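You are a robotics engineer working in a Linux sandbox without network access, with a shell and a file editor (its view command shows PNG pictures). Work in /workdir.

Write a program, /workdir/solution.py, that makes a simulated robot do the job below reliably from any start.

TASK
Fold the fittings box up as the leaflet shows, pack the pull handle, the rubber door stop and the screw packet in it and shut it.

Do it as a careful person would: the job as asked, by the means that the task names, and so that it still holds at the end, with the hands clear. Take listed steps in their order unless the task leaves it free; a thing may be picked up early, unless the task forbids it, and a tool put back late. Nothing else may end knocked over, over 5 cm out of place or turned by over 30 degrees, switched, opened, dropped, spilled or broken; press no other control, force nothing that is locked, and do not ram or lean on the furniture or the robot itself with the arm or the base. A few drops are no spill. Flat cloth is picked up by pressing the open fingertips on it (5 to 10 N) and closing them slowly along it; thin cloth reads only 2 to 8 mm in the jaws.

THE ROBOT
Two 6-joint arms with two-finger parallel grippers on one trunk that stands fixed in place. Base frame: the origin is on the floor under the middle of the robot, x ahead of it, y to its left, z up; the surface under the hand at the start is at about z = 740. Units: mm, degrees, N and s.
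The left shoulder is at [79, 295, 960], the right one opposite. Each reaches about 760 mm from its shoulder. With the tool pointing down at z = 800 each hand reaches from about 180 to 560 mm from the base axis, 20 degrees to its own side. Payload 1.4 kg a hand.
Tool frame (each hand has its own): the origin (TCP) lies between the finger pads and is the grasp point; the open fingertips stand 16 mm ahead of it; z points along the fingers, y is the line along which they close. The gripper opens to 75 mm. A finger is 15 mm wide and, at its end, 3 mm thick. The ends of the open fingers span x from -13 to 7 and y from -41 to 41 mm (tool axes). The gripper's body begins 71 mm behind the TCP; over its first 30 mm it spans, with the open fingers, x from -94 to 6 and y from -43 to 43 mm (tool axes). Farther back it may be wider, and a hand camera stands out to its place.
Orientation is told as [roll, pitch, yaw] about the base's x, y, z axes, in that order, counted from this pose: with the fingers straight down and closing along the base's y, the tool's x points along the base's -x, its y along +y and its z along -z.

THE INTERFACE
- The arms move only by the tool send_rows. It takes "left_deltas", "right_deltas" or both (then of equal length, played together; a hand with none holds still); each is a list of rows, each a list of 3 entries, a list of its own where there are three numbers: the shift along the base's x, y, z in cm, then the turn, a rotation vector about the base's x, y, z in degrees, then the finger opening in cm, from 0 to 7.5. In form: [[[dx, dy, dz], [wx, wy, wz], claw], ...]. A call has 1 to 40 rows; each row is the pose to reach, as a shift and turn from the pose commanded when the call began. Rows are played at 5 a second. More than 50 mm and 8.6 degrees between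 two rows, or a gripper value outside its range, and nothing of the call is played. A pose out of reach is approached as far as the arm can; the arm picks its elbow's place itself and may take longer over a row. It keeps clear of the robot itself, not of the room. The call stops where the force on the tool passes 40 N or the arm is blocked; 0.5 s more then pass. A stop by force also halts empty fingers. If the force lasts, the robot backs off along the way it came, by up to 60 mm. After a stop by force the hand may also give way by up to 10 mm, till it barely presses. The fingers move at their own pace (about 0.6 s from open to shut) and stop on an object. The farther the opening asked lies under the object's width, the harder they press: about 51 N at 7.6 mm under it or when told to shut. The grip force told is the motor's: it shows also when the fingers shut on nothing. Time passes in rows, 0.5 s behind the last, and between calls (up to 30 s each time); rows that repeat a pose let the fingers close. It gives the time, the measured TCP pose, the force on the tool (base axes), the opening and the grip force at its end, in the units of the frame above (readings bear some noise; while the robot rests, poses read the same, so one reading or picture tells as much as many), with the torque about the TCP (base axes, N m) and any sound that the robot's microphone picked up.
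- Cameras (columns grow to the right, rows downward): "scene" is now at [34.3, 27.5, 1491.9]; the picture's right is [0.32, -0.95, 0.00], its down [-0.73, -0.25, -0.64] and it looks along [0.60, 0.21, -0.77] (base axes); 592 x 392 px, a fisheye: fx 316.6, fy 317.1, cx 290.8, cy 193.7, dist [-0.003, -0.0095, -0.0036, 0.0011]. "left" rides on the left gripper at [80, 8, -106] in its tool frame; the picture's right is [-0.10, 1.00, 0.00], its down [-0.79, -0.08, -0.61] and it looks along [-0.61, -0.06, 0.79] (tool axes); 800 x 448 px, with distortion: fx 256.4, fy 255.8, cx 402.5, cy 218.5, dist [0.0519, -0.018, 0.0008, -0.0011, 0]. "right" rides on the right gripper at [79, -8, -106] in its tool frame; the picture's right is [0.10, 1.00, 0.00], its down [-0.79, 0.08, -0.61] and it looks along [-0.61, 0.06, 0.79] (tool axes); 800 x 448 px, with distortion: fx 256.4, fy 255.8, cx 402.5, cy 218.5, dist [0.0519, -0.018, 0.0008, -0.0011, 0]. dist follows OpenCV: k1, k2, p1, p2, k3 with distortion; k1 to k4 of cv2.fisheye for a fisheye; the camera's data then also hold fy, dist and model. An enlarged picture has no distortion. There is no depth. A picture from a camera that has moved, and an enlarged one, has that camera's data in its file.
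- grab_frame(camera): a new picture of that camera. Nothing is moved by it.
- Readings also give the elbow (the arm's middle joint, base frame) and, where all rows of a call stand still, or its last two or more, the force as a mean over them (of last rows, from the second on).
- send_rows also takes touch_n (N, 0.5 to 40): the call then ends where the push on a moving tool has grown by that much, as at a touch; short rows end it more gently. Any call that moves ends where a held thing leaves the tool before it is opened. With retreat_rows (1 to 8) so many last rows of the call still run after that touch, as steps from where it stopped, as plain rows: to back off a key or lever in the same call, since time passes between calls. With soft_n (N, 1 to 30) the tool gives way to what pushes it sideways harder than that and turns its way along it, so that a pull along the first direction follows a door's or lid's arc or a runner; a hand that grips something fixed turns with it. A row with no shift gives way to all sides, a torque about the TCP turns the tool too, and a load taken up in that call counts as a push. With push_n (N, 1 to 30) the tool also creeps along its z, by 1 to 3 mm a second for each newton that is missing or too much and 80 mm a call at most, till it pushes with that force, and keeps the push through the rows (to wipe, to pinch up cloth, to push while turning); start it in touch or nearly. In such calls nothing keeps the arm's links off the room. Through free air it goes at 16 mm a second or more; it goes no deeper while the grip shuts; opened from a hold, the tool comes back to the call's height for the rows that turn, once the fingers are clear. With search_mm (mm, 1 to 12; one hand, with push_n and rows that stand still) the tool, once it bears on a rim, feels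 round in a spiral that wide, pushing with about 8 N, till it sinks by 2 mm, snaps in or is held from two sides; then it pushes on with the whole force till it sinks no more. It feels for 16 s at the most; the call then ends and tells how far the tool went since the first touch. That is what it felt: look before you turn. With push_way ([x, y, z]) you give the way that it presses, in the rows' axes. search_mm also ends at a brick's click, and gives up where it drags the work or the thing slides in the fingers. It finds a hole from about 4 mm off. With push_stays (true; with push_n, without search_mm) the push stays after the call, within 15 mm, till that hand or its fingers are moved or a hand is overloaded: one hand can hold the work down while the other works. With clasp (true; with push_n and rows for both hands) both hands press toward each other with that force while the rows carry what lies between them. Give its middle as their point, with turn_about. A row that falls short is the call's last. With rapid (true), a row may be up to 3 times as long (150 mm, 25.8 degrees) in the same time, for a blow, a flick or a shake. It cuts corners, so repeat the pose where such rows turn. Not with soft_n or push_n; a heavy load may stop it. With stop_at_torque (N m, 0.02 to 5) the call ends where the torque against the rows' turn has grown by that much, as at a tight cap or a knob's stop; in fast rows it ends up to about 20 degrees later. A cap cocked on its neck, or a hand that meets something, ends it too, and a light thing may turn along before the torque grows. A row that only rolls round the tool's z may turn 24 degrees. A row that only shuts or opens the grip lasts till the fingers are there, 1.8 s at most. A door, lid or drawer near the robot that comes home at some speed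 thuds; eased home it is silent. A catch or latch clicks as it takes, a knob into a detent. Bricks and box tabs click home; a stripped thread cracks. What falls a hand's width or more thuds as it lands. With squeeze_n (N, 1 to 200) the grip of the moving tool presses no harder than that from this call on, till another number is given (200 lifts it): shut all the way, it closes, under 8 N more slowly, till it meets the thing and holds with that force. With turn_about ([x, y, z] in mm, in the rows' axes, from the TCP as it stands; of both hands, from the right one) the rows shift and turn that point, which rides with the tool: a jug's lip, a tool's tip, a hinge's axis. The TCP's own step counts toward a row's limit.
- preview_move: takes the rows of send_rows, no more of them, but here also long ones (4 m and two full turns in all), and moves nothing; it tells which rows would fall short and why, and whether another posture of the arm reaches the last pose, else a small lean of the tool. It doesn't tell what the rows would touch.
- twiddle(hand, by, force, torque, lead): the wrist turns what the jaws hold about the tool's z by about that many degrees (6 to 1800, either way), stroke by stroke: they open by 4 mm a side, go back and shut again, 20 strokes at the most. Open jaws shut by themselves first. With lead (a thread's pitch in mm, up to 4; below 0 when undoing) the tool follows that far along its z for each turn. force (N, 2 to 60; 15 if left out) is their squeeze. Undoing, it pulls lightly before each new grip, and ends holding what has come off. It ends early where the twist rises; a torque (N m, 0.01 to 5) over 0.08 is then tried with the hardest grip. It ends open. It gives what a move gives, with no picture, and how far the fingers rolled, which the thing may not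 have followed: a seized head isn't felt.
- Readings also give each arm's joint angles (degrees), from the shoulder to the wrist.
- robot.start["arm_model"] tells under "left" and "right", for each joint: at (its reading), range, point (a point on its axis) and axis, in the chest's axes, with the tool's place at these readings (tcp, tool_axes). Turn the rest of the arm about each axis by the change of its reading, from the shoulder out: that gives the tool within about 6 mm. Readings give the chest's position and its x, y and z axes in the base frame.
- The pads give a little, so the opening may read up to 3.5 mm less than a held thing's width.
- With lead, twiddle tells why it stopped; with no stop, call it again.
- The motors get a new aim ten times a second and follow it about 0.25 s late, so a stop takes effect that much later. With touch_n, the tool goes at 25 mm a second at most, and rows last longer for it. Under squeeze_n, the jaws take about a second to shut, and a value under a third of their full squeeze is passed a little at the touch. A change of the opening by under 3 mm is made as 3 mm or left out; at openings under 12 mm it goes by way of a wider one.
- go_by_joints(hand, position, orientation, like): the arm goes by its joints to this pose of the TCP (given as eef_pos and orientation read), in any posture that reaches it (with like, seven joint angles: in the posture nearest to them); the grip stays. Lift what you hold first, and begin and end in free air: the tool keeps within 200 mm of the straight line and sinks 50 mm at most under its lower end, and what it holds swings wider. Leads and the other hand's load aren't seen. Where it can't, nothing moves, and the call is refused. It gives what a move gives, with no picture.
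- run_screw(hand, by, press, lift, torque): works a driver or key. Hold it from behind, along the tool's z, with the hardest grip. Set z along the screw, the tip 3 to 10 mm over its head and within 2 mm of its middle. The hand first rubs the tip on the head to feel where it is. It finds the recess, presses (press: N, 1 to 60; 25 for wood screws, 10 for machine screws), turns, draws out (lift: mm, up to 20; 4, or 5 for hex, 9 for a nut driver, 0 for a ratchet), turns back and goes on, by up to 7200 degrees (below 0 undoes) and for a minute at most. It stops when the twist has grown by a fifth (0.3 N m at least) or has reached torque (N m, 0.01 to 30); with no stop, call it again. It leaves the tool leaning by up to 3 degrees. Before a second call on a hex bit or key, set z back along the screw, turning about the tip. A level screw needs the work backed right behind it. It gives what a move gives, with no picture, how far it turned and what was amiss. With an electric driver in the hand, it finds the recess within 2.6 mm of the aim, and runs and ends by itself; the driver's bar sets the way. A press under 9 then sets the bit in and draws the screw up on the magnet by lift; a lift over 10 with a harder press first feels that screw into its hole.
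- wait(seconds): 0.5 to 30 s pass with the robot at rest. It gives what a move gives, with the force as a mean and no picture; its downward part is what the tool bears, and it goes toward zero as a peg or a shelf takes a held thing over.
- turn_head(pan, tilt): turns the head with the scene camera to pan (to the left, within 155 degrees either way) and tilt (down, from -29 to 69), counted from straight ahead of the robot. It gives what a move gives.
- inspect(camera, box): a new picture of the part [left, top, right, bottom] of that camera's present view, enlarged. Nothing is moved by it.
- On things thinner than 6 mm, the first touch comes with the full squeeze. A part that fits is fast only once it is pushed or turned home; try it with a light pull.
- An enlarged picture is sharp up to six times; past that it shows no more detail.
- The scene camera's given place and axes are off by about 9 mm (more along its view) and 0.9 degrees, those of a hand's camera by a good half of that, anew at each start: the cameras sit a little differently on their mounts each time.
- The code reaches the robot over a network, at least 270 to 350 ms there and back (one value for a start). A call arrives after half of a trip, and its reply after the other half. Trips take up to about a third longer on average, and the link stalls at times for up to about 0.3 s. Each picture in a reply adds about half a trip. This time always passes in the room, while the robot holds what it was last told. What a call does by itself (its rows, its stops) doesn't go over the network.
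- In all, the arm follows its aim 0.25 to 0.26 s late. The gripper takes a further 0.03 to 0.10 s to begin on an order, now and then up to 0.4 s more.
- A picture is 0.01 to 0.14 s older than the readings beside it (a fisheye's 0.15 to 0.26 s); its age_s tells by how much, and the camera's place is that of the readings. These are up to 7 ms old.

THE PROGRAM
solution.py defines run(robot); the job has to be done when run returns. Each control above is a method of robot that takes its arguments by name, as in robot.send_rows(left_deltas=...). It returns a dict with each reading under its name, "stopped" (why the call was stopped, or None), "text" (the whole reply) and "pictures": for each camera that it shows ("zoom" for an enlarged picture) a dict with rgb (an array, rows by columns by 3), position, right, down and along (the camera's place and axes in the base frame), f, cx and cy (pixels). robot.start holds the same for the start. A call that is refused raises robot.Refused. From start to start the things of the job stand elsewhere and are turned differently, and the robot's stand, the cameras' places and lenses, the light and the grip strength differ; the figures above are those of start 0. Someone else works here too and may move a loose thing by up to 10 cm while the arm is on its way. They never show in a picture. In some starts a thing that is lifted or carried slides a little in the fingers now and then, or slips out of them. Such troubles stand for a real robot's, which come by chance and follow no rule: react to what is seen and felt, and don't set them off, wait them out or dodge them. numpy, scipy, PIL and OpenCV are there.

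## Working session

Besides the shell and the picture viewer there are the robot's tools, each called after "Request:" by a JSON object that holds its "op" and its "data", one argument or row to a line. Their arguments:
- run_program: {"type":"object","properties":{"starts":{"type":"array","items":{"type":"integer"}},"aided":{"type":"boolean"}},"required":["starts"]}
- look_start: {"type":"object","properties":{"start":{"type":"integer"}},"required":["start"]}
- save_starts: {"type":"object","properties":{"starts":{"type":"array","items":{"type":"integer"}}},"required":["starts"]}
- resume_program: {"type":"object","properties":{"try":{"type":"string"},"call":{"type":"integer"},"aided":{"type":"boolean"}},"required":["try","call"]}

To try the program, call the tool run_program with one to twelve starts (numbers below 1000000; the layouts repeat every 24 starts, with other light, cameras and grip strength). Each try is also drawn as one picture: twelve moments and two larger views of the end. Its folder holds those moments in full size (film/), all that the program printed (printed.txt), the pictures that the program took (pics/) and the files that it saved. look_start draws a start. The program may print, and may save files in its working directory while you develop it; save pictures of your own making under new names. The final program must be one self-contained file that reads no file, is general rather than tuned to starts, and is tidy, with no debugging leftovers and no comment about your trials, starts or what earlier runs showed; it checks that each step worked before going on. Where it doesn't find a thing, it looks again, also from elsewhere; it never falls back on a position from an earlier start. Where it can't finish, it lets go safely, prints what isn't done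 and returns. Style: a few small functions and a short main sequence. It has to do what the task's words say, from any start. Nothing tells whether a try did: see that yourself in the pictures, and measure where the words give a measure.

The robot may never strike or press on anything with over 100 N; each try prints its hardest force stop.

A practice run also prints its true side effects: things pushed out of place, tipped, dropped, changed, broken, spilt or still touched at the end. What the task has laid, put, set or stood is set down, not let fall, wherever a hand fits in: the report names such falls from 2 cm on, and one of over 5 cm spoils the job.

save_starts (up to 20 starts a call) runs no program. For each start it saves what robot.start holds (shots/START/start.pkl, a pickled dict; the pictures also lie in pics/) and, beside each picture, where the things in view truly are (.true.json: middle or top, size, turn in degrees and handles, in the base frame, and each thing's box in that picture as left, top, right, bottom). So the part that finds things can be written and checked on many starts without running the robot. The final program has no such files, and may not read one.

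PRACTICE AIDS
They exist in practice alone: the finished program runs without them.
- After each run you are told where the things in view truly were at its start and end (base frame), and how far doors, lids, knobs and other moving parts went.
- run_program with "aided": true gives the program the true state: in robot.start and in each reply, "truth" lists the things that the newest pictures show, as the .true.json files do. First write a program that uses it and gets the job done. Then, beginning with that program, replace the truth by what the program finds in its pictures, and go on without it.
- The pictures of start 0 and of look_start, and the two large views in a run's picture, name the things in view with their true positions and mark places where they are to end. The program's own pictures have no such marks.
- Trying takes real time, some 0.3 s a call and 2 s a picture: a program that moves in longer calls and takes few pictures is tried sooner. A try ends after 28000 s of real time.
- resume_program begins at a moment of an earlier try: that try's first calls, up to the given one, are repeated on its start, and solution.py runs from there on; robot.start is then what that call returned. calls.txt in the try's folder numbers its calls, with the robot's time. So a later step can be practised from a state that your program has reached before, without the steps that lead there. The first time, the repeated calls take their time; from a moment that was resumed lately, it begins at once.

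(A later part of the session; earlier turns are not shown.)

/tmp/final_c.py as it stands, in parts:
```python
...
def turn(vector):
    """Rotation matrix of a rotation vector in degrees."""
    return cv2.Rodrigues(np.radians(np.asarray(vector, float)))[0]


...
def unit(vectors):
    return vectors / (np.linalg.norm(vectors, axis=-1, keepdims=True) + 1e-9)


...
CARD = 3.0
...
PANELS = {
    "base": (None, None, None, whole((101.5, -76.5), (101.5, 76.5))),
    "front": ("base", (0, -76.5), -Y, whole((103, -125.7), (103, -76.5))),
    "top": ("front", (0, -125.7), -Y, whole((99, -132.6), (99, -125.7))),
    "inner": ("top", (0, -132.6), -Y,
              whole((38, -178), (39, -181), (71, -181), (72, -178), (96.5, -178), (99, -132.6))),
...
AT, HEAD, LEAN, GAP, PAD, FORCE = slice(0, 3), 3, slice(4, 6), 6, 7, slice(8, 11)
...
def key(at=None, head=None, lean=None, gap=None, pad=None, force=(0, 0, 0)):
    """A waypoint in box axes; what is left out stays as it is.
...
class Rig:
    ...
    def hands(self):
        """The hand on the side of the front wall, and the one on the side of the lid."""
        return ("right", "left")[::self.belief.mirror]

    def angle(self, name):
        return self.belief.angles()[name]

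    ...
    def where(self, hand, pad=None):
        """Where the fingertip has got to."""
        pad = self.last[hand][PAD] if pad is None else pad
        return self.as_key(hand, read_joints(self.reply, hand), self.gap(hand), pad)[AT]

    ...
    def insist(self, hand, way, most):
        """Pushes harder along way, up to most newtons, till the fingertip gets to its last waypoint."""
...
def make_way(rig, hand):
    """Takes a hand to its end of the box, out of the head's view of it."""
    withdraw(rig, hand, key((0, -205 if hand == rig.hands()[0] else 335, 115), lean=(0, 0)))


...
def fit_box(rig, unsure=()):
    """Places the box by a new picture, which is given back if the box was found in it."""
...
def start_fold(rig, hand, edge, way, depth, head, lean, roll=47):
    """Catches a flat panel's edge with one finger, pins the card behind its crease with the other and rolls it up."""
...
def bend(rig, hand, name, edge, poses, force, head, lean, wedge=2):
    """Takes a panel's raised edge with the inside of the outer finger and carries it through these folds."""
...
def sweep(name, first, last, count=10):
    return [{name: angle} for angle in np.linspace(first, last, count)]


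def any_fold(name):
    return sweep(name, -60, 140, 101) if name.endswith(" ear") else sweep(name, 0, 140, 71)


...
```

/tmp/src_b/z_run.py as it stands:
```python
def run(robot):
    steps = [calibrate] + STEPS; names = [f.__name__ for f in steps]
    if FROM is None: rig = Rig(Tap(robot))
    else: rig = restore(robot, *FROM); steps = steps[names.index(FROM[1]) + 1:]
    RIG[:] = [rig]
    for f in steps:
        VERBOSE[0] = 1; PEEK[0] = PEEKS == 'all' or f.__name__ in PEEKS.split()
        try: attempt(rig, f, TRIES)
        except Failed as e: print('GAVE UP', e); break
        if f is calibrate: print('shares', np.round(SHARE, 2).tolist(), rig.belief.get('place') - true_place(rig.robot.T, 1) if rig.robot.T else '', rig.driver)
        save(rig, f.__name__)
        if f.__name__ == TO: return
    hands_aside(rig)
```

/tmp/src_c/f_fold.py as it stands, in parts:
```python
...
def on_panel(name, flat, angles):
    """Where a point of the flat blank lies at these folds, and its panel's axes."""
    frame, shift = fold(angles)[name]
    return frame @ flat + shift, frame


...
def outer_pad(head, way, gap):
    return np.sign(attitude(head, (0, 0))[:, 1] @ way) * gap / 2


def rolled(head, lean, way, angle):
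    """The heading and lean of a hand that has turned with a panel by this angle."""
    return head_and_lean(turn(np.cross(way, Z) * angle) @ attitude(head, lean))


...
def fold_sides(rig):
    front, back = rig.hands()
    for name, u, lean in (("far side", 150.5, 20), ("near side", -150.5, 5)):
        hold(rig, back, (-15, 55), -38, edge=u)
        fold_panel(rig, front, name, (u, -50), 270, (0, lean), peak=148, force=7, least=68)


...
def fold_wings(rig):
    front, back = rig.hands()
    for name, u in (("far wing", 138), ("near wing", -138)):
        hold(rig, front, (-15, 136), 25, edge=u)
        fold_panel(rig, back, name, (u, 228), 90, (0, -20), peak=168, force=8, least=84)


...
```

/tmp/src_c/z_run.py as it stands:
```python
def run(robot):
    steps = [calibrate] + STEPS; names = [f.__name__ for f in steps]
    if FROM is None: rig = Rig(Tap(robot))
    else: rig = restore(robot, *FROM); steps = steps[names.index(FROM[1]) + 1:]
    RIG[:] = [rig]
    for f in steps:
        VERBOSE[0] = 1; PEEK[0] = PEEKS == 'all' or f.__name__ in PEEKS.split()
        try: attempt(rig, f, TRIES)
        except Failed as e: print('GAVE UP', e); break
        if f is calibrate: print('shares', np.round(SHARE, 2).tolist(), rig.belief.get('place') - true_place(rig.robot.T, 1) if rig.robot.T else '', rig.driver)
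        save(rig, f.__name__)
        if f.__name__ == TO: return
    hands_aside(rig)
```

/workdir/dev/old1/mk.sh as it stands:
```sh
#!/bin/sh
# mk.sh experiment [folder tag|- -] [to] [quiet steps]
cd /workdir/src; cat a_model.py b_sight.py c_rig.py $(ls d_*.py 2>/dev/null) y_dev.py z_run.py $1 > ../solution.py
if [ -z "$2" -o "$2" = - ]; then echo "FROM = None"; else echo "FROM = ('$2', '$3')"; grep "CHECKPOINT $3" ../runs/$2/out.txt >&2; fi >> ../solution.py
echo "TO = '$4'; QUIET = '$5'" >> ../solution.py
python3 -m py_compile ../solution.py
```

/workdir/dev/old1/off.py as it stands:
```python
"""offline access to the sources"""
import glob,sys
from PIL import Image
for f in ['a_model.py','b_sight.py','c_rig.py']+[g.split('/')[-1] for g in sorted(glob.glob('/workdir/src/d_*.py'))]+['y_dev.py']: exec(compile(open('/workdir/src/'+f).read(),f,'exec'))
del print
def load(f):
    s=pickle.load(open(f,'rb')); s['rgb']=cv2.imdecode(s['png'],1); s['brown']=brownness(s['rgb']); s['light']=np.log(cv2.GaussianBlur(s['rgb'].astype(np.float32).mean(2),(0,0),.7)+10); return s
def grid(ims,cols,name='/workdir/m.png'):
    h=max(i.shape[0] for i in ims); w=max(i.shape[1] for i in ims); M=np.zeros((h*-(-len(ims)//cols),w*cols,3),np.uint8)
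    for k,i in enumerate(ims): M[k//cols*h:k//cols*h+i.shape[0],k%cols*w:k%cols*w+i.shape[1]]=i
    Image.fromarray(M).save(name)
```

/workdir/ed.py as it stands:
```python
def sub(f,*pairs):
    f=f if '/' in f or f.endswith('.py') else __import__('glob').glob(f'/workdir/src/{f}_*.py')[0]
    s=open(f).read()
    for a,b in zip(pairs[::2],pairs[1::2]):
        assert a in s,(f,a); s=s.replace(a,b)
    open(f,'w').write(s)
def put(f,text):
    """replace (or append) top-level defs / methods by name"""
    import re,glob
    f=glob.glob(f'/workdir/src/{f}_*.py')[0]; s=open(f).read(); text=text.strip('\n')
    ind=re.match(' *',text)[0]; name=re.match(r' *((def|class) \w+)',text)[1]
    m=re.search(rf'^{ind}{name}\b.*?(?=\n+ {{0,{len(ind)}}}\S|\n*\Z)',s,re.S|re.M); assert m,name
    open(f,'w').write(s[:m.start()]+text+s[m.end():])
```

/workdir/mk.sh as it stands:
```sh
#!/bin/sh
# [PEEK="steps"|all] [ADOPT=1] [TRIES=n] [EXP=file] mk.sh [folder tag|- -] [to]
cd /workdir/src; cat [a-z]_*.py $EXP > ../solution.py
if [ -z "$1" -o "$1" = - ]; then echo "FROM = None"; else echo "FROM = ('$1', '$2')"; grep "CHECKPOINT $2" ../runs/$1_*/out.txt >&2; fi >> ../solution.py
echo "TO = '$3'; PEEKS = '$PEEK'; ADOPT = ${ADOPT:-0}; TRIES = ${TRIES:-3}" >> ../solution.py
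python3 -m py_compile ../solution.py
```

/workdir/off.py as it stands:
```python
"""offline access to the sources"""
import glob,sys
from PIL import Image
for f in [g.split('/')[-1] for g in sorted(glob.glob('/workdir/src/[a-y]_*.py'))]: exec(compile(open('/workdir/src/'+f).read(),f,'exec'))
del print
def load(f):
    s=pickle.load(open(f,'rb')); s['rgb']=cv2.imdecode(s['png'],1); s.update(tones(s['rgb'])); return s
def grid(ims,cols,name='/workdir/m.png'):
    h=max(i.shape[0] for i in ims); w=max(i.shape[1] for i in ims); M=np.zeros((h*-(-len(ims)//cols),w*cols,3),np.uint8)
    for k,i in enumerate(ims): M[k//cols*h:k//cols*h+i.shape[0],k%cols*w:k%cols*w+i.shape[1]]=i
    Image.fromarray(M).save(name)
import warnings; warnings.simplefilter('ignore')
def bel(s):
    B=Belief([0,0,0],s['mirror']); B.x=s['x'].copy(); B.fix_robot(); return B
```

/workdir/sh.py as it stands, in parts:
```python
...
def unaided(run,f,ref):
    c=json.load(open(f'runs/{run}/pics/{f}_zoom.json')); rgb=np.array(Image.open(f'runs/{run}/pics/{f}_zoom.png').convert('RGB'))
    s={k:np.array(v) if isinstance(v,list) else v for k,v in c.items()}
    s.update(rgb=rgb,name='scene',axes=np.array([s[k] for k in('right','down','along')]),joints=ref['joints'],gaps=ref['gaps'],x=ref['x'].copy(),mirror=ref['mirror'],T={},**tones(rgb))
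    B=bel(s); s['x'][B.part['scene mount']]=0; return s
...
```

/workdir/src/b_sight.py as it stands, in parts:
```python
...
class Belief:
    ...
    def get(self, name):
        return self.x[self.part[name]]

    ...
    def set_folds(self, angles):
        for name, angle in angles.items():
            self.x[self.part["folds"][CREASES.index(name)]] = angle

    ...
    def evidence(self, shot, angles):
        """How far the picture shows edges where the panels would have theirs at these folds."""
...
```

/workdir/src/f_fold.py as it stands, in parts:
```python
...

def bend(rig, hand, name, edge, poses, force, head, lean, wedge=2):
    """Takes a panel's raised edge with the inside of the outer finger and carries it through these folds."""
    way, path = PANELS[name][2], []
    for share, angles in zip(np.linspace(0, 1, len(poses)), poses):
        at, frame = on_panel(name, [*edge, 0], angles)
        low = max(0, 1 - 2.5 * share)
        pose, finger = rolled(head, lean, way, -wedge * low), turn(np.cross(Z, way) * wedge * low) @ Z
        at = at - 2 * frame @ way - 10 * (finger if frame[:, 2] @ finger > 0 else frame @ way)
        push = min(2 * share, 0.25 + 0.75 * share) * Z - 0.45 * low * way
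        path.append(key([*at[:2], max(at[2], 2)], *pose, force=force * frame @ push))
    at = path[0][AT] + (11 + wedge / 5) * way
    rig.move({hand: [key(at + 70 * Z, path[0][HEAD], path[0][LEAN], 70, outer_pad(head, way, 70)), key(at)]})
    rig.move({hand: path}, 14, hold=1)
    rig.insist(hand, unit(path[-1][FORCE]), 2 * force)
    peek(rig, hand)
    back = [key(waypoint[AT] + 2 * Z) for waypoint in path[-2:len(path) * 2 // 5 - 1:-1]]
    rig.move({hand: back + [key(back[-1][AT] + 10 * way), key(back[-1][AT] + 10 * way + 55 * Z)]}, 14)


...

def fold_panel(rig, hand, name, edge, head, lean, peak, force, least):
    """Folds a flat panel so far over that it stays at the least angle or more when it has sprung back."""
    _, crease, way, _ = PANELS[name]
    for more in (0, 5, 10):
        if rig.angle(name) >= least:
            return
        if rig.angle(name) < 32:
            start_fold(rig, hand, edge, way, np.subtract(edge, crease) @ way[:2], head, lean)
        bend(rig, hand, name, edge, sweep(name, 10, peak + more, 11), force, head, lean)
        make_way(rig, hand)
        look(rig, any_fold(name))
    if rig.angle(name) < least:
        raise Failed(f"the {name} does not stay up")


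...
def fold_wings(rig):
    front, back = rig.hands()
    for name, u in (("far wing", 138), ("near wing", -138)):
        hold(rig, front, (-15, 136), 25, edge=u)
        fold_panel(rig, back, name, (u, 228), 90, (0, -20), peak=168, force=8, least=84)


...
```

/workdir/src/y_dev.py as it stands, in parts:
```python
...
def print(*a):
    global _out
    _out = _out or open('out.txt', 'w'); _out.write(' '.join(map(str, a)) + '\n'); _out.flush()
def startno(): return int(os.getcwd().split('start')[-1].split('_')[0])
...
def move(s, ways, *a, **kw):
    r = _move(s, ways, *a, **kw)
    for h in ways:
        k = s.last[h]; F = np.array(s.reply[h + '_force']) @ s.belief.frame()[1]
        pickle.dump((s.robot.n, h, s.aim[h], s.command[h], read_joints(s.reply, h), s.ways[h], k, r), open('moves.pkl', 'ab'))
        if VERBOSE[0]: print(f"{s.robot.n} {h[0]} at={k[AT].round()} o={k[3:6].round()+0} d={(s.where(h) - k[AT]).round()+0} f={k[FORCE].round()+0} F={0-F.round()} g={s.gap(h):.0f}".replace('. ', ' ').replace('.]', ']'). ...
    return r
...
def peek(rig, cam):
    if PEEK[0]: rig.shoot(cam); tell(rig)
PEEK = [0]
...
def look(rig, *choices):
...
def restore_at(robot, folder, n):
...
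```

```bash
cd /workdir && python3 - <<'P'
from ed import *
sub('f','''def bend(rig, hand, name, edge, poses, force, head, lean, wedge=2):
    """Takes a panel's raised edge with the inside of the outer finger and carries it through these folds."""''','''def bend(rig, hand, name, edge, poses, force, head, lean, wedge=2, reach=10):
    """Reaches past a panel's raised edge with the outer finger and carries it through these folds."""''',
'''at - 2 * frame @ way - 10 * (finger''','''at - 2 * frame @ way - reach * (finger''',
'''peak, force, least):''','''peak, force, least, reach=10):''',
'''    for more in (0, 5, 10):
        if rig.angle(name) >= least:''','''    for more, share in ((0, 1), (5, 0.7), (10, 1.15)):
        if rig.angle(name) >= least:''',
'''peak + more, 11), force, head, lean)''','''peak + more, 11), share * force, head, lean, reach=reach)''',
'''peak=168, force=8, least=84)''','''peak=168, force=8, least=84, reach=16)''')
P
cat > /tmp/x.py <<'P'
def run(robot):
    n = {253: 189, 247: 190, 250: 167}[startno()]
    rig = restore_at(robot, '088', n); PEEK[0] = 1
    front, hand = rig.hands()
    k = len([d for d in os.listdir('/workdir/runs') if d.endswith(str(startno())) and d[:3] > '089']) - 1
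    force = (8, 10, 6)[k % 3]; print('  T 1 force', force)
    bend(rig, hand, 'far wing', (138, 228), sweep('far wing', 10, 168, 11), force, 90, (0, -20), reach=16)
    make_way(rig, hand); look(rig, any_fold('far wing'))
    start_fold(rig, hand, (-138, 228), -X, 41.1, 90, (0, -20))
    bend(rig, hand, 'near wing', (-138, 228), sweep('near wing', 10, 168, 11), force, 90, (0, -20), reach=16)
    make_way(rig, hand); look(rig, any_fold('near wing'))
P
EXP=/tmp/x.py ./mk.sh - -
```

```text
(no output)
```

Request:
{"op": "resume_program", "data": {
  "try": "088_start253",
  "call": 189,
  "aided": true
}}

```text
start 253: the program ran to its end; ended at 589 s after 23 calls; force stops 1, the hardest at 40 N; side effects: fit box lid is still touched; picture: runs/090_start253/film.png
truly, at the start (base frame, mm): fittings box middle [411.0, -31.0, 741.0], turned 157.0 degrees; pull handle middle [513.0, 295.0, 750.0], turned 158.0 degrees; fittings box inside top [410.0, -32.0, 743.0], turned 157.0 degrees; rubber door stop middle [498.0, 194.0, 750.0], turned 140.0 degrees; screw packet middle [404.0, -429.0, 750.0], turned 107.0 degrees; fittings box right front ear middle [335.0, 113.0, 741.0], turned to -0.0 degrees (shut 90.0, open 0.0); fittings box back wall middle [371.0, -124.0, 741.0], turned to -0.0 degrees (shut 90.0, open 0.0); fittings box lid middle [333.0, -212.0, 741.0], turned to 0.0 degrees (shut 90.0, open 0.0); fittings box right side middle [295.0, 19.0, 741.0], turned to 0.0 degrees (shut 90.0, open 0.0); fittings box left lid wing middle [439.0, -261.0, 741.0], turned to 0.0 degrees (shut 90.0, open 0.0); fittings box left back ear middle [487.0, -173.0, 741.0], turned to 0.0 degrees (shut 90.0, open 0.0); fittings box right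 lid wing middle [226.0, -170.0, 741.0], turned to 0.0 degrees (shut 90.0, open 0.0); fittings box right back ear middle [255.0, -74.0, 741.0], turned to 0.0 degrees (shut 90.0, open 0.0); fittings box lid flap middle [297.0, -296.0, 741.0], turned to 0.0 degrees (shut 90.0, open 0.0); fittings box front wall middle [451.0, 62.0, 741.0], turned to -0.0 degrees (shut 90.0, open 0.0); fittings box wall top middle [462.0, 88.0, 741.0], turned to -0.0 degrees (shut 90.0, open 0.0)
truly, at the end (base frame, mm): fittings box middle [394.0, 64.0, 742.0], turned -179.0 degrees; pull handle middle [513.0, 295.0, 750.0], turned 158.0 degrees; fittings box inside top [394.0, 62.0, 743.0], turned -179.0 degrees; rubber door stop middle [295.0, 297.0, 750.0], turned 155.0 degrees; screw packet middle [404.0, -429.0, 750.0], turned 107.0 degrees; fittings box back wall middle [396.0, -38.0, 741.0], turned to -0.1 degrees (shut 90.0, open 0.0); fittings box lid middle [398.0, -134.0, 741.0], turned to 0.1 degrees (shut 90.0, open 0.0); fittings box right back ear middle [321.0, -12.0, 766.0], turned to 88.3 degrees (shut 90.0, open 0.0); fittings box left back ear middle [470.0, -9.0, 766.0], turned to 87.8 degrees (shut 90.0, open 0.0); fittings box right lid wing middle [289.0, -139.0, 756.0], turned to 50.8 degrees (shut 90.0, open 0.0); fittings box left lid wing middle [492.0, -135.0, 760.0], turned to 97.7 degrees (shut 90.0, open 0.0); fittings box lid flap middle [400.0, -225.0, 742.0], turned to 0.1 degrees (shut 90.0, open 0.0); fittings box right side middle [293.0, 62.0, 766.0], turned to 89.4 degrees (shut 90.0, open 0.0); fittings box left side middle [496.0, 66.0, 766.0], turned to 89.5 degrees (shut 90.0, open 0.0); fittings box inner wall middle [393.0, 133.0, 767.0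], turned to 90.9 degrees (shut 90.0, open 0.0); fittings box wall top middle [393.0, 137.0, 791.0], turned to 88.3 degrees (shut 90.0, open 0.0)
truly, parts that move: fittings box right front ear turns from 90 (shut) to 0 (open) degrees: -0 at the start, -0 to -0 on the way, -0 at the end; fittings box back wall turns from 90 (shut) to 0 (open) degrees: -0 at the start, -0.1 to -0 on the way, -0.1 at the end; fittings box lid turns from 90 (shut) to 0 (open) degrees: 0 at the start, 0 to 0.1 on the way, 0.1 at the end; fittings box right side turns from 90 (shut) to 0 (open) degrees: 0 at the start, 0 to 89.5 on the way, 89.4 at the end; fittings box left lid wing turns from 90 (shut) to 0 (open) degrees: 0 at the start, 0 to 172 on the way, 97.7 at the end; fittings box left back ear turns from 90 (shut) to 0 (open) degrees: 0 at the start, 0 to 87.8 on the way, 87.8 at the end; fittings box right lid wing turns from 90 (shut) to 0 (open) degrees: 0 at the start, 0 to 94.3 on the way, 50.8 at the end; fittings box right back ear turns from 90 (shut) to 0 (open) degrees: 0 at the start, 0 to 88.4 on the way, 88.3 at the end
```

Request:
{"op": "resume_program", "data": {
  "try": "088_start253",
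  "call": 189,
  "aided": true
}}

```text
start 253: the program ran to its end; ended at 582 s after 17 calls; force stops 0; side effects: fit box lid is still touched; picture: runs/091_start253/film.png
truly, at the start (base frame, mm): fittings box middle [411.0, -31.0, 741.0], turned 157.0 degrees; pull handle middle [513.0, 295.0, 750.0], turned 158.0 degrees; fittings box inside top [410.0, -32.0, 743.0], turned 157.0 degrees; rubber door stop middle [498.0, 194.0, 750.0], turned 140.0 degrees; screw packet middle [404.0, -429.0, 750.0], turned 107.0 degrees; fittings box right front ear middle [335.0, 113.0, 741.0], turned to -0.0 degrees (shut 90.0, open 0.0); fittings box back wall middle [371.0, -124.0, 741.0], turned to -0.0 degrees (shut 90.0, open 0.0); fittings box lid middle [333.0, -212.0, 741.0], turned to 0.0 degrees (shut 90.0, open 0.0); fittings box right side middle [295.0, 19.0, 741.0], turned to 0.0 degrees (shut 90.0, open 0.0); fittings box left lid wing middle [439.0, -261.0, 741.0], turned to 0.0 degrees (shut 90.0, open 0.0); fittings box left back ear middle [487.0, -173.0, 741.0], turned to 0.0 degrees (shut 90.0, open 0.0); fittings box right lid wing middle [226.0, -170.0, 741.0], turned to 0.0 degrees (shut 90.0, open 0.0); fittings box right back ear middle [255.0, -74.0, 741.0], turned to 0.0 degrees (shut 90.0, open 0.0); fittings box lid flap middle [297.0, -296.0, 741.0], turned to 0.0 degrees (shut 90.0, open 0.0); fittings box front wall middle [451.0, 62.0, 741.0], turned to -0.0 degrees (shut 90.0, open 0.0); fittings box wall top middle [462.0, 88.0, 741.0], turned to -0.0 degrees (shut 90.0, open 0.0)
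truly, at the end (base frame, mm): fittings box middle [394.0, 64.0, 742.0], turned -179.0 degrees; pull handle middle [513.0, 295.0, 750.0], turned 158.0 degrees; fittings box inside top [394.0, 62.0, 743.0], turned -179.0 degrees; rubber door stop middle [295.0, 297.0, 750.0], turned 155.0 degrees; screw packet middle [404.0, -429.0, 750.0], turned 107.0 degrees; fittings box back wall middle [396.0, -38.0, 741.0], turned to -0.1 degrees (shut 90.0, open 0.0); fittings box lid middle [398.0, -133.0, 741.0], turned to 0.1 degrees (shut 90.0, open 0.0); fittings box right back ear middle [321.0, -12.0, 766.0], turned to 88.3 degrees (shut 90.0, open 0.0); fittings box left back ear middle [470.0, -9.0, 766.0], turned to 87.8 degrees (shut 90.0, open 0.0); fittings box right lid wing middle [302.0, -138.0, 760.0], turned to 94.0 degrees (shut 90.0, open 0.0); fittings box left lid wing middle [493.0, -135.0, 760.0], turned to 95.5 degrees (shut 90.0, open 0.0); fittings box lid flap middle [400.0, -225.0, 742.0], turned to 0.1 degrees (shut 90.0, open 0.0); fittings box right side middle [293.0, 62.0, 766.0], turned to 89.4 degrees (shut 90.0, open 0.0); fittings box left side middle [496.0, 66.0, 766.0], turned to 89.5 degrees (shut 90.0, open 0.0); fittings box inner wall middle [393.0, 133.0, 767.0], turned to 90.9 degrees (shut 90.0, open 0.0); fittings box wall top middle [393.0, 137.0, 791.0], turned to 88.3 degrees (shut 90.0, open 0.0)
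truly, parts that move: fittings box right front ear turns from 90 (shut) to 0 (open) degrees: -0 at the start, -0 to 89.6 on the way, 89.6 at the end; fittings box back wall turns from 90 (shut) to 0 (open) degrees: -0 at the start, -0.1 to -0 on the way, -0.1 at the end; fittings box lid turns from 90 (shut) to 0 (open) degrees: 0 at the start, 0 to 0.1 on the way, 0.1 at the end; fittings box right side turns from 90 (shut) to 0 (open) degrees: 0 at the start, 0 to 89.5 on the way, 89.4 at the end; fittings box left lid wing turns from 90 (shut) to 0 (open) degrees: 0 at the start, 0 to 172 on the way, 95.5 at the end; fittings box left back ear turns from 90 (shut) to 0 (open) degrees: 0 at the start, 0 to 87.8 on the way, 87.8 at the end; fittings box right lid wing turns from 90 (shut) to 0 (open) degrees: 0 at the start, 0 to 172 on the way, 94 at the end; fittings box right back ear turns from 90 (shut) to 0 (open) degrees: 0 at the start, 0 to 88.4 on the way, 88.3 at the end
```

Request:
{"op": "resume_program", "data": {
  "try": "088_start253",
  "call": 189,
  "aided": true
}}

```text
start 253: the program ran to its end; ended at 590 s after 24 calls; force stops 0; side effects: fit box lid is still touched; picture: runs/092_start253/film.png
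truly, at the start (base frame, mm): fittings box middle [411.0, -31.0, 741.0], turned 157.0 degrees; pull handle middle [513.0, 295.0, 750.0], turned 158.0 degrees; fittings box inside top [410.0, -32.0, 743.0], turned 157.0 degrees; rubber door stop middle [498.0, 194.0, 750.0], turned 140.0 degrees; screw packet middle [404.0, -429.0, 750.0], turned 107.0 degrees; fittings box right front ear middle [335.0, 113.0, 741.0], turned to -0.0 degrees (shut 90.0, open 0.0); fittings box back wall middle [371.0, -124.0, 741.0], turned to -0.0 degrees (shut 90.0, open 0.0); fittings box lid middle [333.0, -212.0, 741.0], turned to 0.0 degrees (shut 90.0, open 0.0); fittings box right side middle [295.0, 19.0, 741.0], turned to 0.0 degrees (shut 90.0, open 0.0); fittings box left lid wing middle [439.0, -261.0, 741.0], turned to 0.0 degrees (shut 90.0, open 0.0); fittings box left back ear middle [487.0, -173.0, 741.0], turned to 0.0 degrees (shut 90.0, open 0.0); fittings box right lid wing middle [226.0, -170.0, 741.0], turned to 0.0 degrees (shut 90.0, open 0.0); fittings box right back ear middle [255.0, -74.0, 741.0], turned to 0.0 degrees (shut 90.0, open 0.0); fittings box lid flap middle [297.0, -296.0, 741.0], turned to 0.0 degrees (shut 90.0, open 0.0); fittings box front wall middle [451.0, 62.0, 741.0], turned to -0.0 degrees (shut 90.0, open 0.0); fittings box wall top middle [462.0, 88.0, 741.0], turned to -0.0 degrees (shut 90.0, open 0.0)
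truly, at the end (base frame, mm): fittings box middle [394.0, 64.0, 742.0], turned -179.0 degrees; pull handle middle [513.0, 295.0, 750.0], turned 158.0 degrees; fittings box inside top [394.0, 62.0, 743.0], turned -179.0 degrees; rubber door stop middle [295.0, 297.0, 750.0], turned 155.0 degrees; screw packet middle [404.0, -429.0, 750.0], turned 107.0 degrees; fittings box back wall middle [396.0, -38.0, 741.0], turned to -0.0 degrees (shut 90.0, open 0.0); fittings box lid middle [398.0, -134.0, 741.0], turned to 0.1 degrees (shut 90.0, open 0.0); fittings box right back ear middle [321.0, -12.0, 766.0], turned to 88.3 degrees (shut 90.0, open 0.0); fittings box left back ear middle [470.0, -9.0, 766.0], turned to 87.8 degrees (shut 90.0, open 0.0); fittings box right lid wing middle [288.0, -139.0, 755.0], turned to 47.6 degrees (shut 90.0, open 0.0); fittings box lid flap middle [399.0, -225.0, 742.0], turned to 0.1 degrees (shut 90.0, open 0.0); fittings box left lid wing middle [506.0, -135.0, 756.0], turned to 52.7 degrees (shut 90.0, open 0.0); fittings box right side middle [293.0, 62.0, 766.0], turned to 89.4 degrees (shut 90.0, open 0.0); fittings box left side middle [496.0, 65.0, 766.0], turned to 89.5 degrees (shut 90.0, open 0.0); fittings box inner wall middle [393.0, 133.0, 767.0], turned to 90.9 degrees (shut 90.0, open 0.0); fittings box wall top middle [393.0, 137.0, 791.0], turned to 88.3 degrees (shut 90.0, open 0.0)
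truly, parts that move: fittings box right front ear turns from 90 (shut) to 0 (open) degrees: -0 at the start, -0 to -0 on the way, -0 at the end; fittings box back wall turns from 90 (shut) to 0 (open) degrees: -0 at the start, -0.1 to -0 on the way, -0 at the end; fittings box lid turns from 90 (shut) to 0 (open) degrees: 0 at the start, 0 to 0.1 on the way, 0.1 at the end; fittings box right side turns from 90 (shut) to 0 (open) degrees: 0 at the start, 0 to 89.5 on the way, 89.4 at the end; fittings box left lid wing turns from 90 (shut) to 0 (open) degrees: 0 at the start, 0 to 96 on the way, 52.7 at the end; fittings box left back ear turns from 90 (shut) to 0 (open) degrees: 0 at the start, 0 to 87.8 on the way, 87.8 at the end; fittings box right lid wing turns from 90 (shut) to 0 (open) degrees: 0 at the start, 0 to 83.6 on the way, 47.6 at the end; fittings box right back ear turns from 90 (shut) to 0 (open) degrees: 0 at the start, 0 to 88.4 on the way, 88.3 at the end
```

```bash
cd /workdir && for r in 090 091 092; do grep -E "^ +T|at=-?7[0-9] 228|FAIL|NOTE" runs/${r}_start253/out.txt | sed -E 's/ err.*//'; done
```

```text
  T 1 force 8
NOTE 191 ['stopped in row 10 (right hand): the force on the tool passed its limit at 40 N (the readings are from after the stop); the commanded pose is now the measured one']
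192 r at=75 228 8 o=90 0 -20 d=-2 3 0 f=0 0 0 F=-1 0 -3 g=70
   T 193 top=88 inner=91 fs=90 fbe=88 fw=172 ns=90 nbe=88 x=394 y=64 
   T 197 fw=98 | saw fw=98 fit 0.95
204 r at=-75 228 8 o=90 0 -20 d=-21 1 0 f=2 0 -8 F=12 0 -12 g=70
205 r at=-75 228 8 o=90 0 -20 d=-22 1 0 f=2 0 -9 F=12 0 -14 g=70
206 r at=-75 228 8 o=90 0 -20 d=-21 2 0 f=2 0 -11 F=13 0 -16 g=70
207 r at=-75 228 8 o=90 0 -20 d=-21 2 0 f=3 0 -12 F=13 -1 -16 g=70
208 r at=-75 228 8 o=90 0 -20 d=-21 2 0 f=3 0 -13 F=12 0 -15 g=70
   T 209 nw=94 
   T 212 nw=51 | saw nw=48 fit 1.00
  T 1 force 10
191 r at=75 228 8 o=90 0 -20 d=-18 6 -2 f=-2 0 -10 F=0 -1 -19 g=70
   T 192 top=88 inner=91 fs=90 fbe=88 fw=172 ns=90 nfe=90 nbe=88 x=394 y=64 
   T 195 fw=96 | saw fw=96 fit 0.95
202 r at=-75 228 8 o=90 0 -20 d=2 -1 -2 f=2 0 -10 F=5 -1 -9 g=70
   T 203 nw=172 
   T 206 nw=94 | saw nw=92 fit 1.00
  T 1 force 6
191 r at=75 228 8 o=90 0 -20 d=20 2 1 f=-1 0 -6 F=-5 0 -6 g=71
192 r at=75 228 8 o=90 0 -20 d=20 2 2 f=-2 0 -8 F=-10 1 -1 g=71
193 r at=75 228 8 o=90 0 -20 d=19 2 2 f=-2 0 -10 F=-11 1 -2 g=71
194 r at=75 228 8 o=90 0 -20 d=19 2 2 f=-2 0 -12 F=-7 -1 0 g=71
195 r at=75 228 8 o=90 0 -20 d=18 2 1 f=-3 0 -13 F=-4 -1 0 g=71
   T 196 top=88 inner=91 fs=90 fbe=88 fw=96 ns=90 nbe=88 x=394 y=64 
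   T 199 fw=53 | saw fw=60(53) fit 0.95
206 r at=-75 228 8 o=90 0 -20 d=-29 1 2 f=1 0 -6 F=11 -1 -12 g=70
207 r at=-75 228 8 o=90 0 -20 d=-29 1 2 f=2 0 -8 F=12 0 -14 g=70
208 r at=-75 228 8 o=90 0 -20 d=-29 1 2 f=2 0 -11 F=13 0 -15 g=70
209 r at=-75 228 8 o=90 0 -20 d=-29 1 1 f=3 0 -13 F=14 -1 -18 g=70
   T 210 nw=84 
   T 213 nw=48 | saw nw=44(48) fit 1.00
```

```bash
cd /workdir && cp /tmp/src_c/f_fold.py src/f_fold.py && grep -n "insist" src/*.py && python3 - <<'P'
from ed import *
put('f','''def bend(rig, hand, name, edge, poses, force, head, lean, wedge=2):
    """Takes a panel's raised edge with the inside of the outer finger and carries it through these folds."""
    way, path = PANELS[name][2], []
    for share, angles in zip(np.linspace(0, 1, len(poses)), poses):
        at, frame = on_panel(name, [*edge, 0], angles)
        low = max(0, 1 - 2.5 * share)
        pose, finger = rolled(head, lean, way, -wedge * low), turn(np.cross(Z, way) * wedge * low) @ Z
        at = at - 2 * frame @ way - 10 * (finger if frame[:, 2] @ finger > 0 else frame @ way)
        push = min(2 * share, 0.25 + 0.75 * share) * Z - 0.45 * low * way
        path.append(key([*at[:2], max(at[2], 2)], *pose, force=force * frame @ push))
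    at, rising = path[0][AT] + (11 + wedge / 5) * way, [angles[name] for angles in poses if angles[name] < 104]
    rig.move({hand: [key(at + 70 * Z, path[0][HEAD], path[0][LEAN], 70, outer_pad(head, way, 70)), key(at)]})
    rig.move({hand: path[:len(rising)]}, 14, hold=1)
    if len(rising) < len(path):
        press_over(rig, hand, name, (*edge, 0) - 12 * way, rising[-1], poses[-1][name])
    else:
        rig.insist(hand, unit(path[-1][FORCE]), 2 * force)
    peek(rig, hand)
    back = [key(waypoint[AT] + 2 * Z) for waypoint in path[-2:len(path) * 2 // 5 - 1:-1]]
    rig.move({hand: back + [key(back[-1][AT] + 10 * way), key(back[-1][AT] + 10 * way + 55 * Z)]}, 14)
''')
sub('f','''def bend(rig''','''def press_over(rig, hand, name, spot, goal, peak):
    """Presses a standing panel on over in short steps, each from where it has got to and as hard as it needs."""
    _, crease, way, _ = PANELS[name]
    for _ in range(12):
        lever = rig.where(hand) - (*crease, CARD / 2)
        angle = 93 - np.degrees(np.arctan2(lever @ way, lever[2]))
        force = np.clip(np.linalg.norm(rig.last[hand][FORCE]) + (goal - angle) / 12, 2, 14)
        if goal == peak and angle > peak - 4:
            return
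        goal = min(angle + 18, peak)
        at, frame = on_panel(name, spot, {name: goal})
        rig.move({hand: [key(at, force=force * frame[:, 2])]}, 14)
        peek(rig, hand)


def bend(rig''')
P
cat > /tmp/x.py <<'P'
def run(robot):
    n = {253: 189, 247: 190, 250: 167}[startno()]
    rig = restore_at(robot, '088', n); PEEK[0] = 1
    front, hand = rig.hands(); force = 8
    bend(rig, hand, 'far wing', (138, 228), sweep('far wing', 10, 168, 11), force, 90, (0, -20))
    make_way(rig, hand); look(rig, any_fold('far wing'))
    fold_wings(rig)
P
EXP=/tmp/x.py ./mk.sh - -
```

```text
src/c_rig.py:195:    def insist(self, hand, way, most):
src/f_fold.py:60:    rig.insist(hand, unit(path[-1][FORCE]), 2 * force)
```

Request:
{"op": "resume_program", "data": {
  "try": "088_start253",
  "call": 189,
  "aided": true
}}

```text
start 253: the program ran to its end; ended at 598 s after 35 calls; force stops 0; side effects: fit box lid is still touched; picture: runs/093_start253/film.png
truly, at the start (base frame, mm): fittings box middle [411.0, -31.0, 741.0], turned 157.0 degrees; pull handle middle [513.0, 295.0, 750.0], turned 158.0 degrees; fittings box inside top [410.0, -32.0, 743.0], turned 157.0 degrees; rubber door stop middle [498.0, 194.0, 750.0], turned 140.0 degrees; screw packet middle [404.0, -429.0, 750.0], turned 107.0 degrees; fittings box right front ear middle [335.0, 113.0, 741.0], turned to -0.0 degrees (shut 90.0, open 0.0); fittings box back wall middle [371.0, -124.0, 741.0], turned to -0.0 degrees (shut 90.0, open 0.0); fittings box lid middle [333.0, -212.0, 741.0], turned to 0.0 degrees (shut 90.0, open 0.0); fittings box right side middle [295.0, 19.0, 741.0], turned to 0.0 degrees (shut 90.0, open 0.0); fittings box left lid wing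 middle [439.0, -261.0, 741.0], turned to 0.0 degrees (shut 90.0, open 0.0); fittings box left back ear middle [487.0, -173.0, 741.0], turned to 0.0 degrees (shut 90.0, open 0.0); fittings box right lid wing middle [226.0, -170.0, 741.0], turned to 0.0 degrees (shut 90.0, open 0.0); fittings box right back ear middle [255.0, -74.0, 741.0], turned to 0.0 degrees (shut 90.0, open 0.0); fittings box lid flap middle [297.0, -296.0, 741.0], turned to 0.0 degrees (shut 90.0, open 0.0); fittings box front wall middle [451.0, 62.0, 741.0], turned to -0.0 degrees (shut 90.0, open 0.0); fittings box wall top middle [462.0, 88.0, 741.0], turned to -0.0 degrees (shut 90.0, open 0.0)
truly, at the end (base frame, mm): fittings box middle [394.0, 64.0, 742.0], turned -179.0 degrees; pull handle middle [513.0, 295.0, 750.0], turned 158.0 degrees; fittings box inside top [394.0, 62.0, 743.0], turned -179.0 degrees; rubber door stop middle [295.0, 297.0, 750.0], turned 155.0 degrees; screw packet middle [404.0, -429.0, 750.0], turned 107.0 degrees; fittings box back wall middle [396.0, -38.0, 741.0], turned to -0.1 degrees (shut 90.0, open 0.0); fittings box lid middle [398.0, -134.0, 741.0], turned to 0.1 degrees (shut 90.0, open 0.0); fittings box right back ear middle [321.0, -12.0, 766.0], turned to 88.3 degrees (shut 90.0, open 0.0); fittings box left back ear middle [470.0, -9.0, 766.0], turned to 87.8 degrees (shut 90.0, open 0.0); fittings box right lid wing middle [302.0, -138.0, 760.0], turned to 93.8 degrees (shut 90.0, open 0.0); fittings box left lid wing middle [493.0, -135.0, 760.0], turned to 94.6 degrees (shut 90.0, open 0.0); fittings box lid flap middle [400.0, -225.0, 742.0], turned to 0.1 degrees (shut 90.0, open 0.0); fittings box right side middle [293.0, 62.0, 766.0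], turned to 89.4 degrees (shut 90.0, open 0.0); fittings box left side middle [496.0, 66.0, 766.0], turned to 89.5 degrees (shut 90.0, open 0.0); fittings box inner wall middle [393.0, 133.0, 767.0], turned to 90.9 degrees (shut 90.0, open 0.0); fittings box wall top middle [393.0, 137.0, 791.0], turned to 88.3 degrees (shut 90.0, open 0.0)
truly, parts that move: fittings box right front ear turns from 90 (shut) to 0 (open) degrees: -0 at the start, -0 to 89.6 on the way, 89.6 at the end; fittings box back wall turns from 90 (shut) to 0 (open) degrees: -0 at the start, -0.1 to -0 on the way, -0.1 at the end; fittings box lid turns from 90 (shut) to 0 (open) degrees: 0 at the start, 0 to 0.1 on the way, 0.1 at the end; fittings box right side turns from 90 (shut) to 0 (open) degrees: 0 at the start, 0 to 89.5 on the way, 89.4 at the end; fittings box left lid wing turns from 90 (shut) to 0 (open) degrees: 0 at the start, 0 to 171.6 on the way, 94.6 at the end; fittings box left back ear turns from 90 (shut) to 0 (open) degrees: 0 at the start, 0 to 87.8 on the way, 87.8 at the end; fittings box right lid wing turns from 90 (shut) to 0 (open) degrees: 0 at the start, 0 to 165.3 on the way, 93.8 at the end; fittings box right back ear turns from 90 (shut) to 0 (open) degrees: 0 at the start, 0 to 88.4 on the way, 88.3 at the end
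```

```bash
cd /workdir && grep -E "^ +T|228.* f=.*g=7|FAIL|NOTE" runs/093_start253/out.txt | sed -E 's/ err.*//; s/ o=[-0-9]+ [-0-9]+ [-0-9]+//; s/ F=.*//' | tr '\n' ' ' | sed -E 's/ ([0-9]+ [lr] at)/\n\1/g'
```

```text
190 r at=147 228 2 d=-4 2 -1 f=0 0 0
191 r at=99 228 31 d=-1 2 7 f=-5 0 0
192 r at=89 228 29 d=-5 2 -1 f=-5 0 -2    T 193 top=88 inner=91 fs=90 fbe=88 fw=118 ns=90 nbe=88 x=394 y=64 
194 r at=77 228 22 d=0 2 2 f=-3 0 -3    T 195 fw=133 
196 r at=72 228 16 d=-2 2 -2 f=-2 0 -4    T 197 fw=155 
198 r at=69 228 9 d=0 2 -2 f=-1 0 -4    T 199 fw=171 nfe=90     T 200  
201 r at=120 228 85 d=2 0 2 f=0 0 0    T 203 fw=95 | saw fw=96 fit 0.95
209 r at=-147 228 2 d=-5 3 0 f=0 0 0
210 r at=-99 228 31 d=4 -1 0 f=5 0 0
211 r at=-86 228 29 d=-2 -1 1 f=4 0 -2    T 212 nw=108 
213 r at=-79 228 25 d=0 -1 1 f=4 0 -3    T 214 nw=124 
215 r at=-74 228 19 d=1 -1 0 f=3 0 -4    T 216 nw=145 
217 r at=-69 228 11 d=0 -2 1 f=1 0 -5    T 218 nw=163 
219 r at=-69 228 9 d=0 -1 1 f=1 0 -5    T 220 nw=165     T 221  
222 r at=-120 228 85 d=0 -1 0 f=0 0 0    T 224 nw=94 | saw nw=92 fit 1.00 
```

```bash
cd /workdir && sed -i 's/peak=148, force=7/peak=145, force=7/' src/f_fold.py && ls runs/087_start247/pics | grep zoom.png | tr '\n' ' '; cat zs.py; cat v.py; grep -E "^ +T|CHECK|shares" runs/088_start247/out.txt | head -14; ls runs/088_start247/shots | head -40 | tr '\n' ' '
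```

```text
005_zoom.png 033_zoom.png 034_zoom.png 036_zoom.png 037_zoom.png 057_zoom.png 059_zoom.png 060_zoom.png 069_zoom.png 075_zoom.png 082_zoom.png 085_zoom.png 100_zoom.png 113_zoom.png 118_zoom.png 119_zoom.png 121_zoom.png 124_zoom.png 129_zoom.png 130_zoom.png 132_zoom.png 135_zoom.png 140_zoom.png """zs.py cols width run:from:to ... : the program's zoom pictures"""
import glob,sys,numpy as np,cv2
from PIL import Image
c,w=map(int,sys.argv[1:3]); ims=[]
for a in sys.argv[3:]:
    r,i,j=a.split(':')
    for f in sorted(glob.glob(f'runs/{r}/pics/*_zoom.png'))[int(i):int(j) if j else None]:
        im=cv2.resize(np.array(Image.open(f).convert('RGB')),(w,w*3//4),interpolation=cv2.INTER_AREA)[:w*5//8].copy(); cv2.putText(im,f.split('/')[-1][:3],(3,16),0,.5,(255,255,0),2); ims.append(im)
ims+=[ims[0]*0]*(-len(ims)%c)
Image.fromarray(np.vstack([np.hstack(ims[k:k+c]) for k in range(0,len(ims),c)])).save('m.png')
"""v.py cols scale run:shot[:o] ... ; o = overlay rim"""
from off import *
def show(spec, scale):
    r,n,*o=spec.split(':'); s=load(f'runs/{r}/shots/{int(n):03d}.pkl'); im=s['rgb'].copy()
    if o and 'o' in o[0]:
        B=bel(s)
        if 't' in o[0]: B.set_folds(true_angles(s['T'],B.mirror))
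        for p in B.pixels(s,B.rim(RIM_POINT)): cv2.circle(im,tuple(np.int32(p*16)),14,(0,255,0),-1,cv2.LINE_AA,4)
    if len(o)>1:
        l,t,rr,b=map(int,o[1].split(',')); im=im[t:b,l:rr]
    k=scale/im.shape[1]
    return cv2.resize(im,None,fx=k,fy=k,interpolation=cv2.INTER_AREA if k<1 else cv2.INTER_CUBIC)
if __name__=='__main__': grid([show(a,int(sys.argv[2])) for a in sys.argv[3:]],int(sys.argv[1]))
shares [1.0, 1.0, 1.0, 1.0, 0.99, 0.83, 0.9, 0.89, 0.91, 1.0, 1.0, 1.0] [ 0.3 -2.4 -0.4] [592.4 473.7   0. ]
CHECKPOINT calibrate 25 t=54
   T 26 x=442 y=-135 yaw=19 | saw  fit 1.00 err [ 0.3 -2.4 -0.4]
   T 43  | saw  fit 1.00 err [ 0.2 -2.4 -0.4]
CHECKPOINT clear_table 47 t=100
   T 52 x=412 y=-91 yaw=8 | saw  fit 1.00 err [ 0.4 -1.6 -0.5]
   T 57 x=407 y=-87 yaw=6 | saw  fit 1.00 err [ 1.  -1.6 -0.4]
   T 62 x=400 y=-90 yaw=1 | saw  fit 1.00 err [ 0.1 -2.  -0.1]
   T 65  | saw  fit 1.00 err [ 0.1 -1.9 -0.1]
   T 76 fs=76 | saw fs=76 fit 1.00 err [-0.1 -2.  -0.2]
   T 87 ns=76 | saw ns=74 fit 0.99 err [ 0.2 -2.3 -0.2]
CHECKPOINT fold_sides 88 t=236
   T 91  | saw  fit 1.00 err [-0.2 -2.2 -0.3]
   T 92  | saw nbe=0 fit 1.00 err [-0.1 -2.2 -0.3]
003.pkl 004.pkl 007.pkl 008.pkl 010.pkl 011.pkl 013.pkl 014.pkl 016.pkl 017.pkl 019.pkl 020.pkl 022.pkl 023.pkl 025.pkl 026.pkl 027.pkl 028.pkl 029.pkl 032.pkl 034.pkl 043.pkl 044.pkl 045.pkl 046.pkl 047.pkl 052.pkl 057.pkl 062.pkl 065.pkl 076.pkl 087.pkl 091.pkl 092.pkl 101.pkl 102.pkl 111.pkl 115.pkl 116.pkl 125.pkl 
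```

```bash
cd /workdir && python3 zs.py 2 620 087_start247:12:16
```

```text
(no output)
```

View /workdir/m.png

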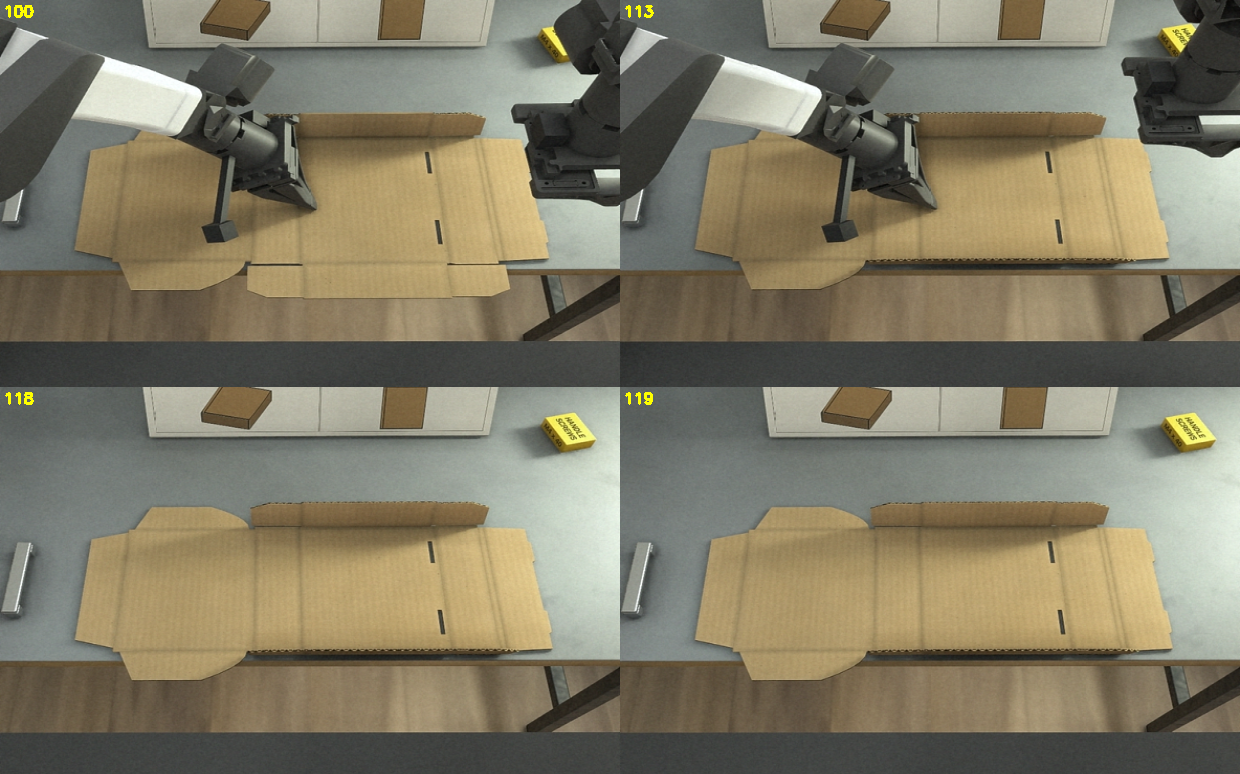

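```bash
cd /workdir && ls runs/087_start247/pics | grep png | sed -n '1,200p' | tr '\n' ' ' | sed 's/.png//g'; echo; sed -n '72,110p' runs/087_start247/calls.txt | cut -c1-70 | tr '\n' ';'; python3 - <<'P'
import pickle
d=pickle.load(open('/workdir/runs/088_start247/ck_fold_sides.pkl','rb')); print(d[1]['brink'], d[0]['work_x'], d[0]['free_to'])
P
grep -n "def place_box" -A22 src/e_things.py
```

```text
000_left 000_right 000_scene 004_scene 005_zoom 009_left 010_right 013_left 014_right 017_left 018_right 020_left 022_right 025_left 026_right 029_left 030_right 033_zoom 034_zoom 035_scene 036_zoom 037_zoom 043_left 045_left 057_zoom 058_scene 059_zoom 060_zoom 062_scene 069_zoom 075_zoom 082_zoom 085_zoom 100_zoom 113_zoom 117_scene 118_zoom 119_zoom 120_scene 121_zoom 124_zoom 128_scene 129_zoom 130_zoom 131_scene 132_zoom 135_zoom 139_scene 140_zoom 
72 195.7 s send_rows;73 196.7 s send_rows;74 200.0 s send_rows;75 203.3 s send_rows;76 203.6 s inspect;77 207.6 s send_rows;78 210.9 s send_rows;79 213.7 s send_rows;80 216.6 s send_rows;81 220.4 s send_rows;82 222.9 s send_rows;83 225.9 s send_rows;84 226.9 s send_rows;85 230.2 s send_rows;86 233.3 s send_rows;87 233.6 s inspect;88 237.3 s send_rows;89 243.6 s send_rows;90 243.9 s grab_frame;91 244.9 s inspect;92 246.0 s inspect;93 247.1 s grab_frame;94 248.0 s inspect;95 254.4 s send_rows;96 256.4 s send_rows;97 256.8 s inspect;98 260.4 s send_rows;99 265.9 s send_rows;100 266.2 s grab_frame;101 267.1 s inspect;102 268.1 s inspect;103 269.2 s grab_frame;104 270.1 s inspect;105 276.5 s send_rows;106 278.5 s send_rows;107 278.8 s inspect;108 282.7 s send_rows;109 288.0 s send_rows;110 288.3 s grab_frame;292.0 393.0 652.0
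220:def place_box(rig, edge=0):
221-    """Draws the box to its work place, or so much nearer that a finger has room beyond the edge at this u.
222-
223-    A second draw aims past the place by what the box lagged behind the fingers."""
224-    rig.work_x = np.clip(rig.free_to - edge - 5, WORK_X - 38, WORK_X)
225-    goal = work_place(rig)
226-    for lag in (0, 0.7, 0.7, 1, 1):
227-        if out_of_place(rig) > 1:
228-            slide_box(rig, goal + lag * np.clip(goal - rig.belief.get("place"), (-20, -20, -5), (20, 20, 5)))
229-    if out_of_place(rig) > 1:
230-        raise Failed("the box could not be drawn into reach")
231-
232-
233-def packed(rig, thing):
234-    """If a thing was laid in the box and lies there, clear of where the flap and the wings come down."""
235-    return thing.name in rig.laid and (abs(rig.belief.to_box(girth(thing))[:, :2] - (0, 10)) < (86, 64)).all()
236-
237-
238-def pack(rig):
239-    """Lays the things in the box; one that has to be taken at a slant is first put down within easy reach."""
240-    for table, grip in picked_up(rig, lambda _, thing: on_end(thing) or not packed(rig, thing)):
241-        frame = turn(rig.belief.get("place")[2] * Z) @ attitude(180, ((grip.pitch + 3 * PACKING_PITCH) / 4, 0))
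242-        if grip.pitch > 20 or on_end(grip.thing):
```

```bash
cd /workdir && cat > t9.py <<'P'
from sh import *
import types
np.set_printoptions(precision=2)
ref=load('runs/088_start247/shots/087.pkl'); aside=load('runs/088_start247/shots/062.pkl')
ims=[]
for f,r,uns in ((100,ref,['far side']),(113,ref,['near side']),(118,aside,['near side']),(119,aside,[])):
  for fs in (76,60,90):
    s=unaided('087_start247',f,{**r,'x':ref['x']}); s['x']=ref['x'].copy(); B=bel(s); B.brink=292; B.set_folds({'far side':fs,'near side':0 if uns else 74})
    rig=types.SimpleNamespace(belief=B,shoot=lambda *a:s); SHARE.clear(); sh=fit_box(rig,uns)
    print(f,fs,bool(sh),np.array(SHARE),B.get('place'), sh and sh['sought'])
    if fs==76 and uns:
        E=np.array([B.evidence(sh,a) for a in any_fold(uns[0])]); o=np.argsort(-E)[:8]; print('  ',list(zip(2*o,E[o].astype(int))))
P
python3 t9.py | sed 's/np.int64//g'
```

```text
100 76 True [1. 1. 1.] [395.16 -96.54  -0.24] 60
   [((80), (34)), ((78), (34)), ((76), (32)), ((122), (31)), ((120), (29)), ((74), (29)), ((124), (27)), ((72), (27))]
100 60 True [1. 1. 1.] [395.16 -96.54  -0.24] 60
100 90 True [1. 1. 1.] [395.16 -96.54  -0.24] 60
113 76 True [1. 1. 1.] [395.76 -96.99  -0.33] 102
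   [((74), (97)), ((76), (96)), ((72), (85)), ((78), (80)), ((70), (68)), ((68), (64)), ((66), (60)), ((64), (57))]
113 60 True [0.84 0.84 0.85] [387.2  -96.95  -0.02] 96
113 90 True [0.75 0.73 0.75 0.74] [405.92 -96.97  -0.21] 111
118 76 True [0.99 1.   0.99] [395.86 -96.94  -0.4 ] 160
   [((74), (102)), ((76), (101)), ((72), (89)), ((78), (87)), ((70), (72)), ((68), (70)), ((66), (65)), ((62), (59))]
118 60 True [0.75 0.8  0.71] [391.71 -96.59  -1.29] 159
118 90 True [0.76 0.77 0.77 0.76] [404.21 -97.22   1.36] 169
119 76 True [1. 1. 1.] [395.79 -96.94  -0.39] 160
119 60 True [0.75 0.86 0.72] [391.95 -96.56  -1.25] 159
119 90 True [0.78 0.76 0.77 0.75] [403.96 -97.18   1.34] 167
```

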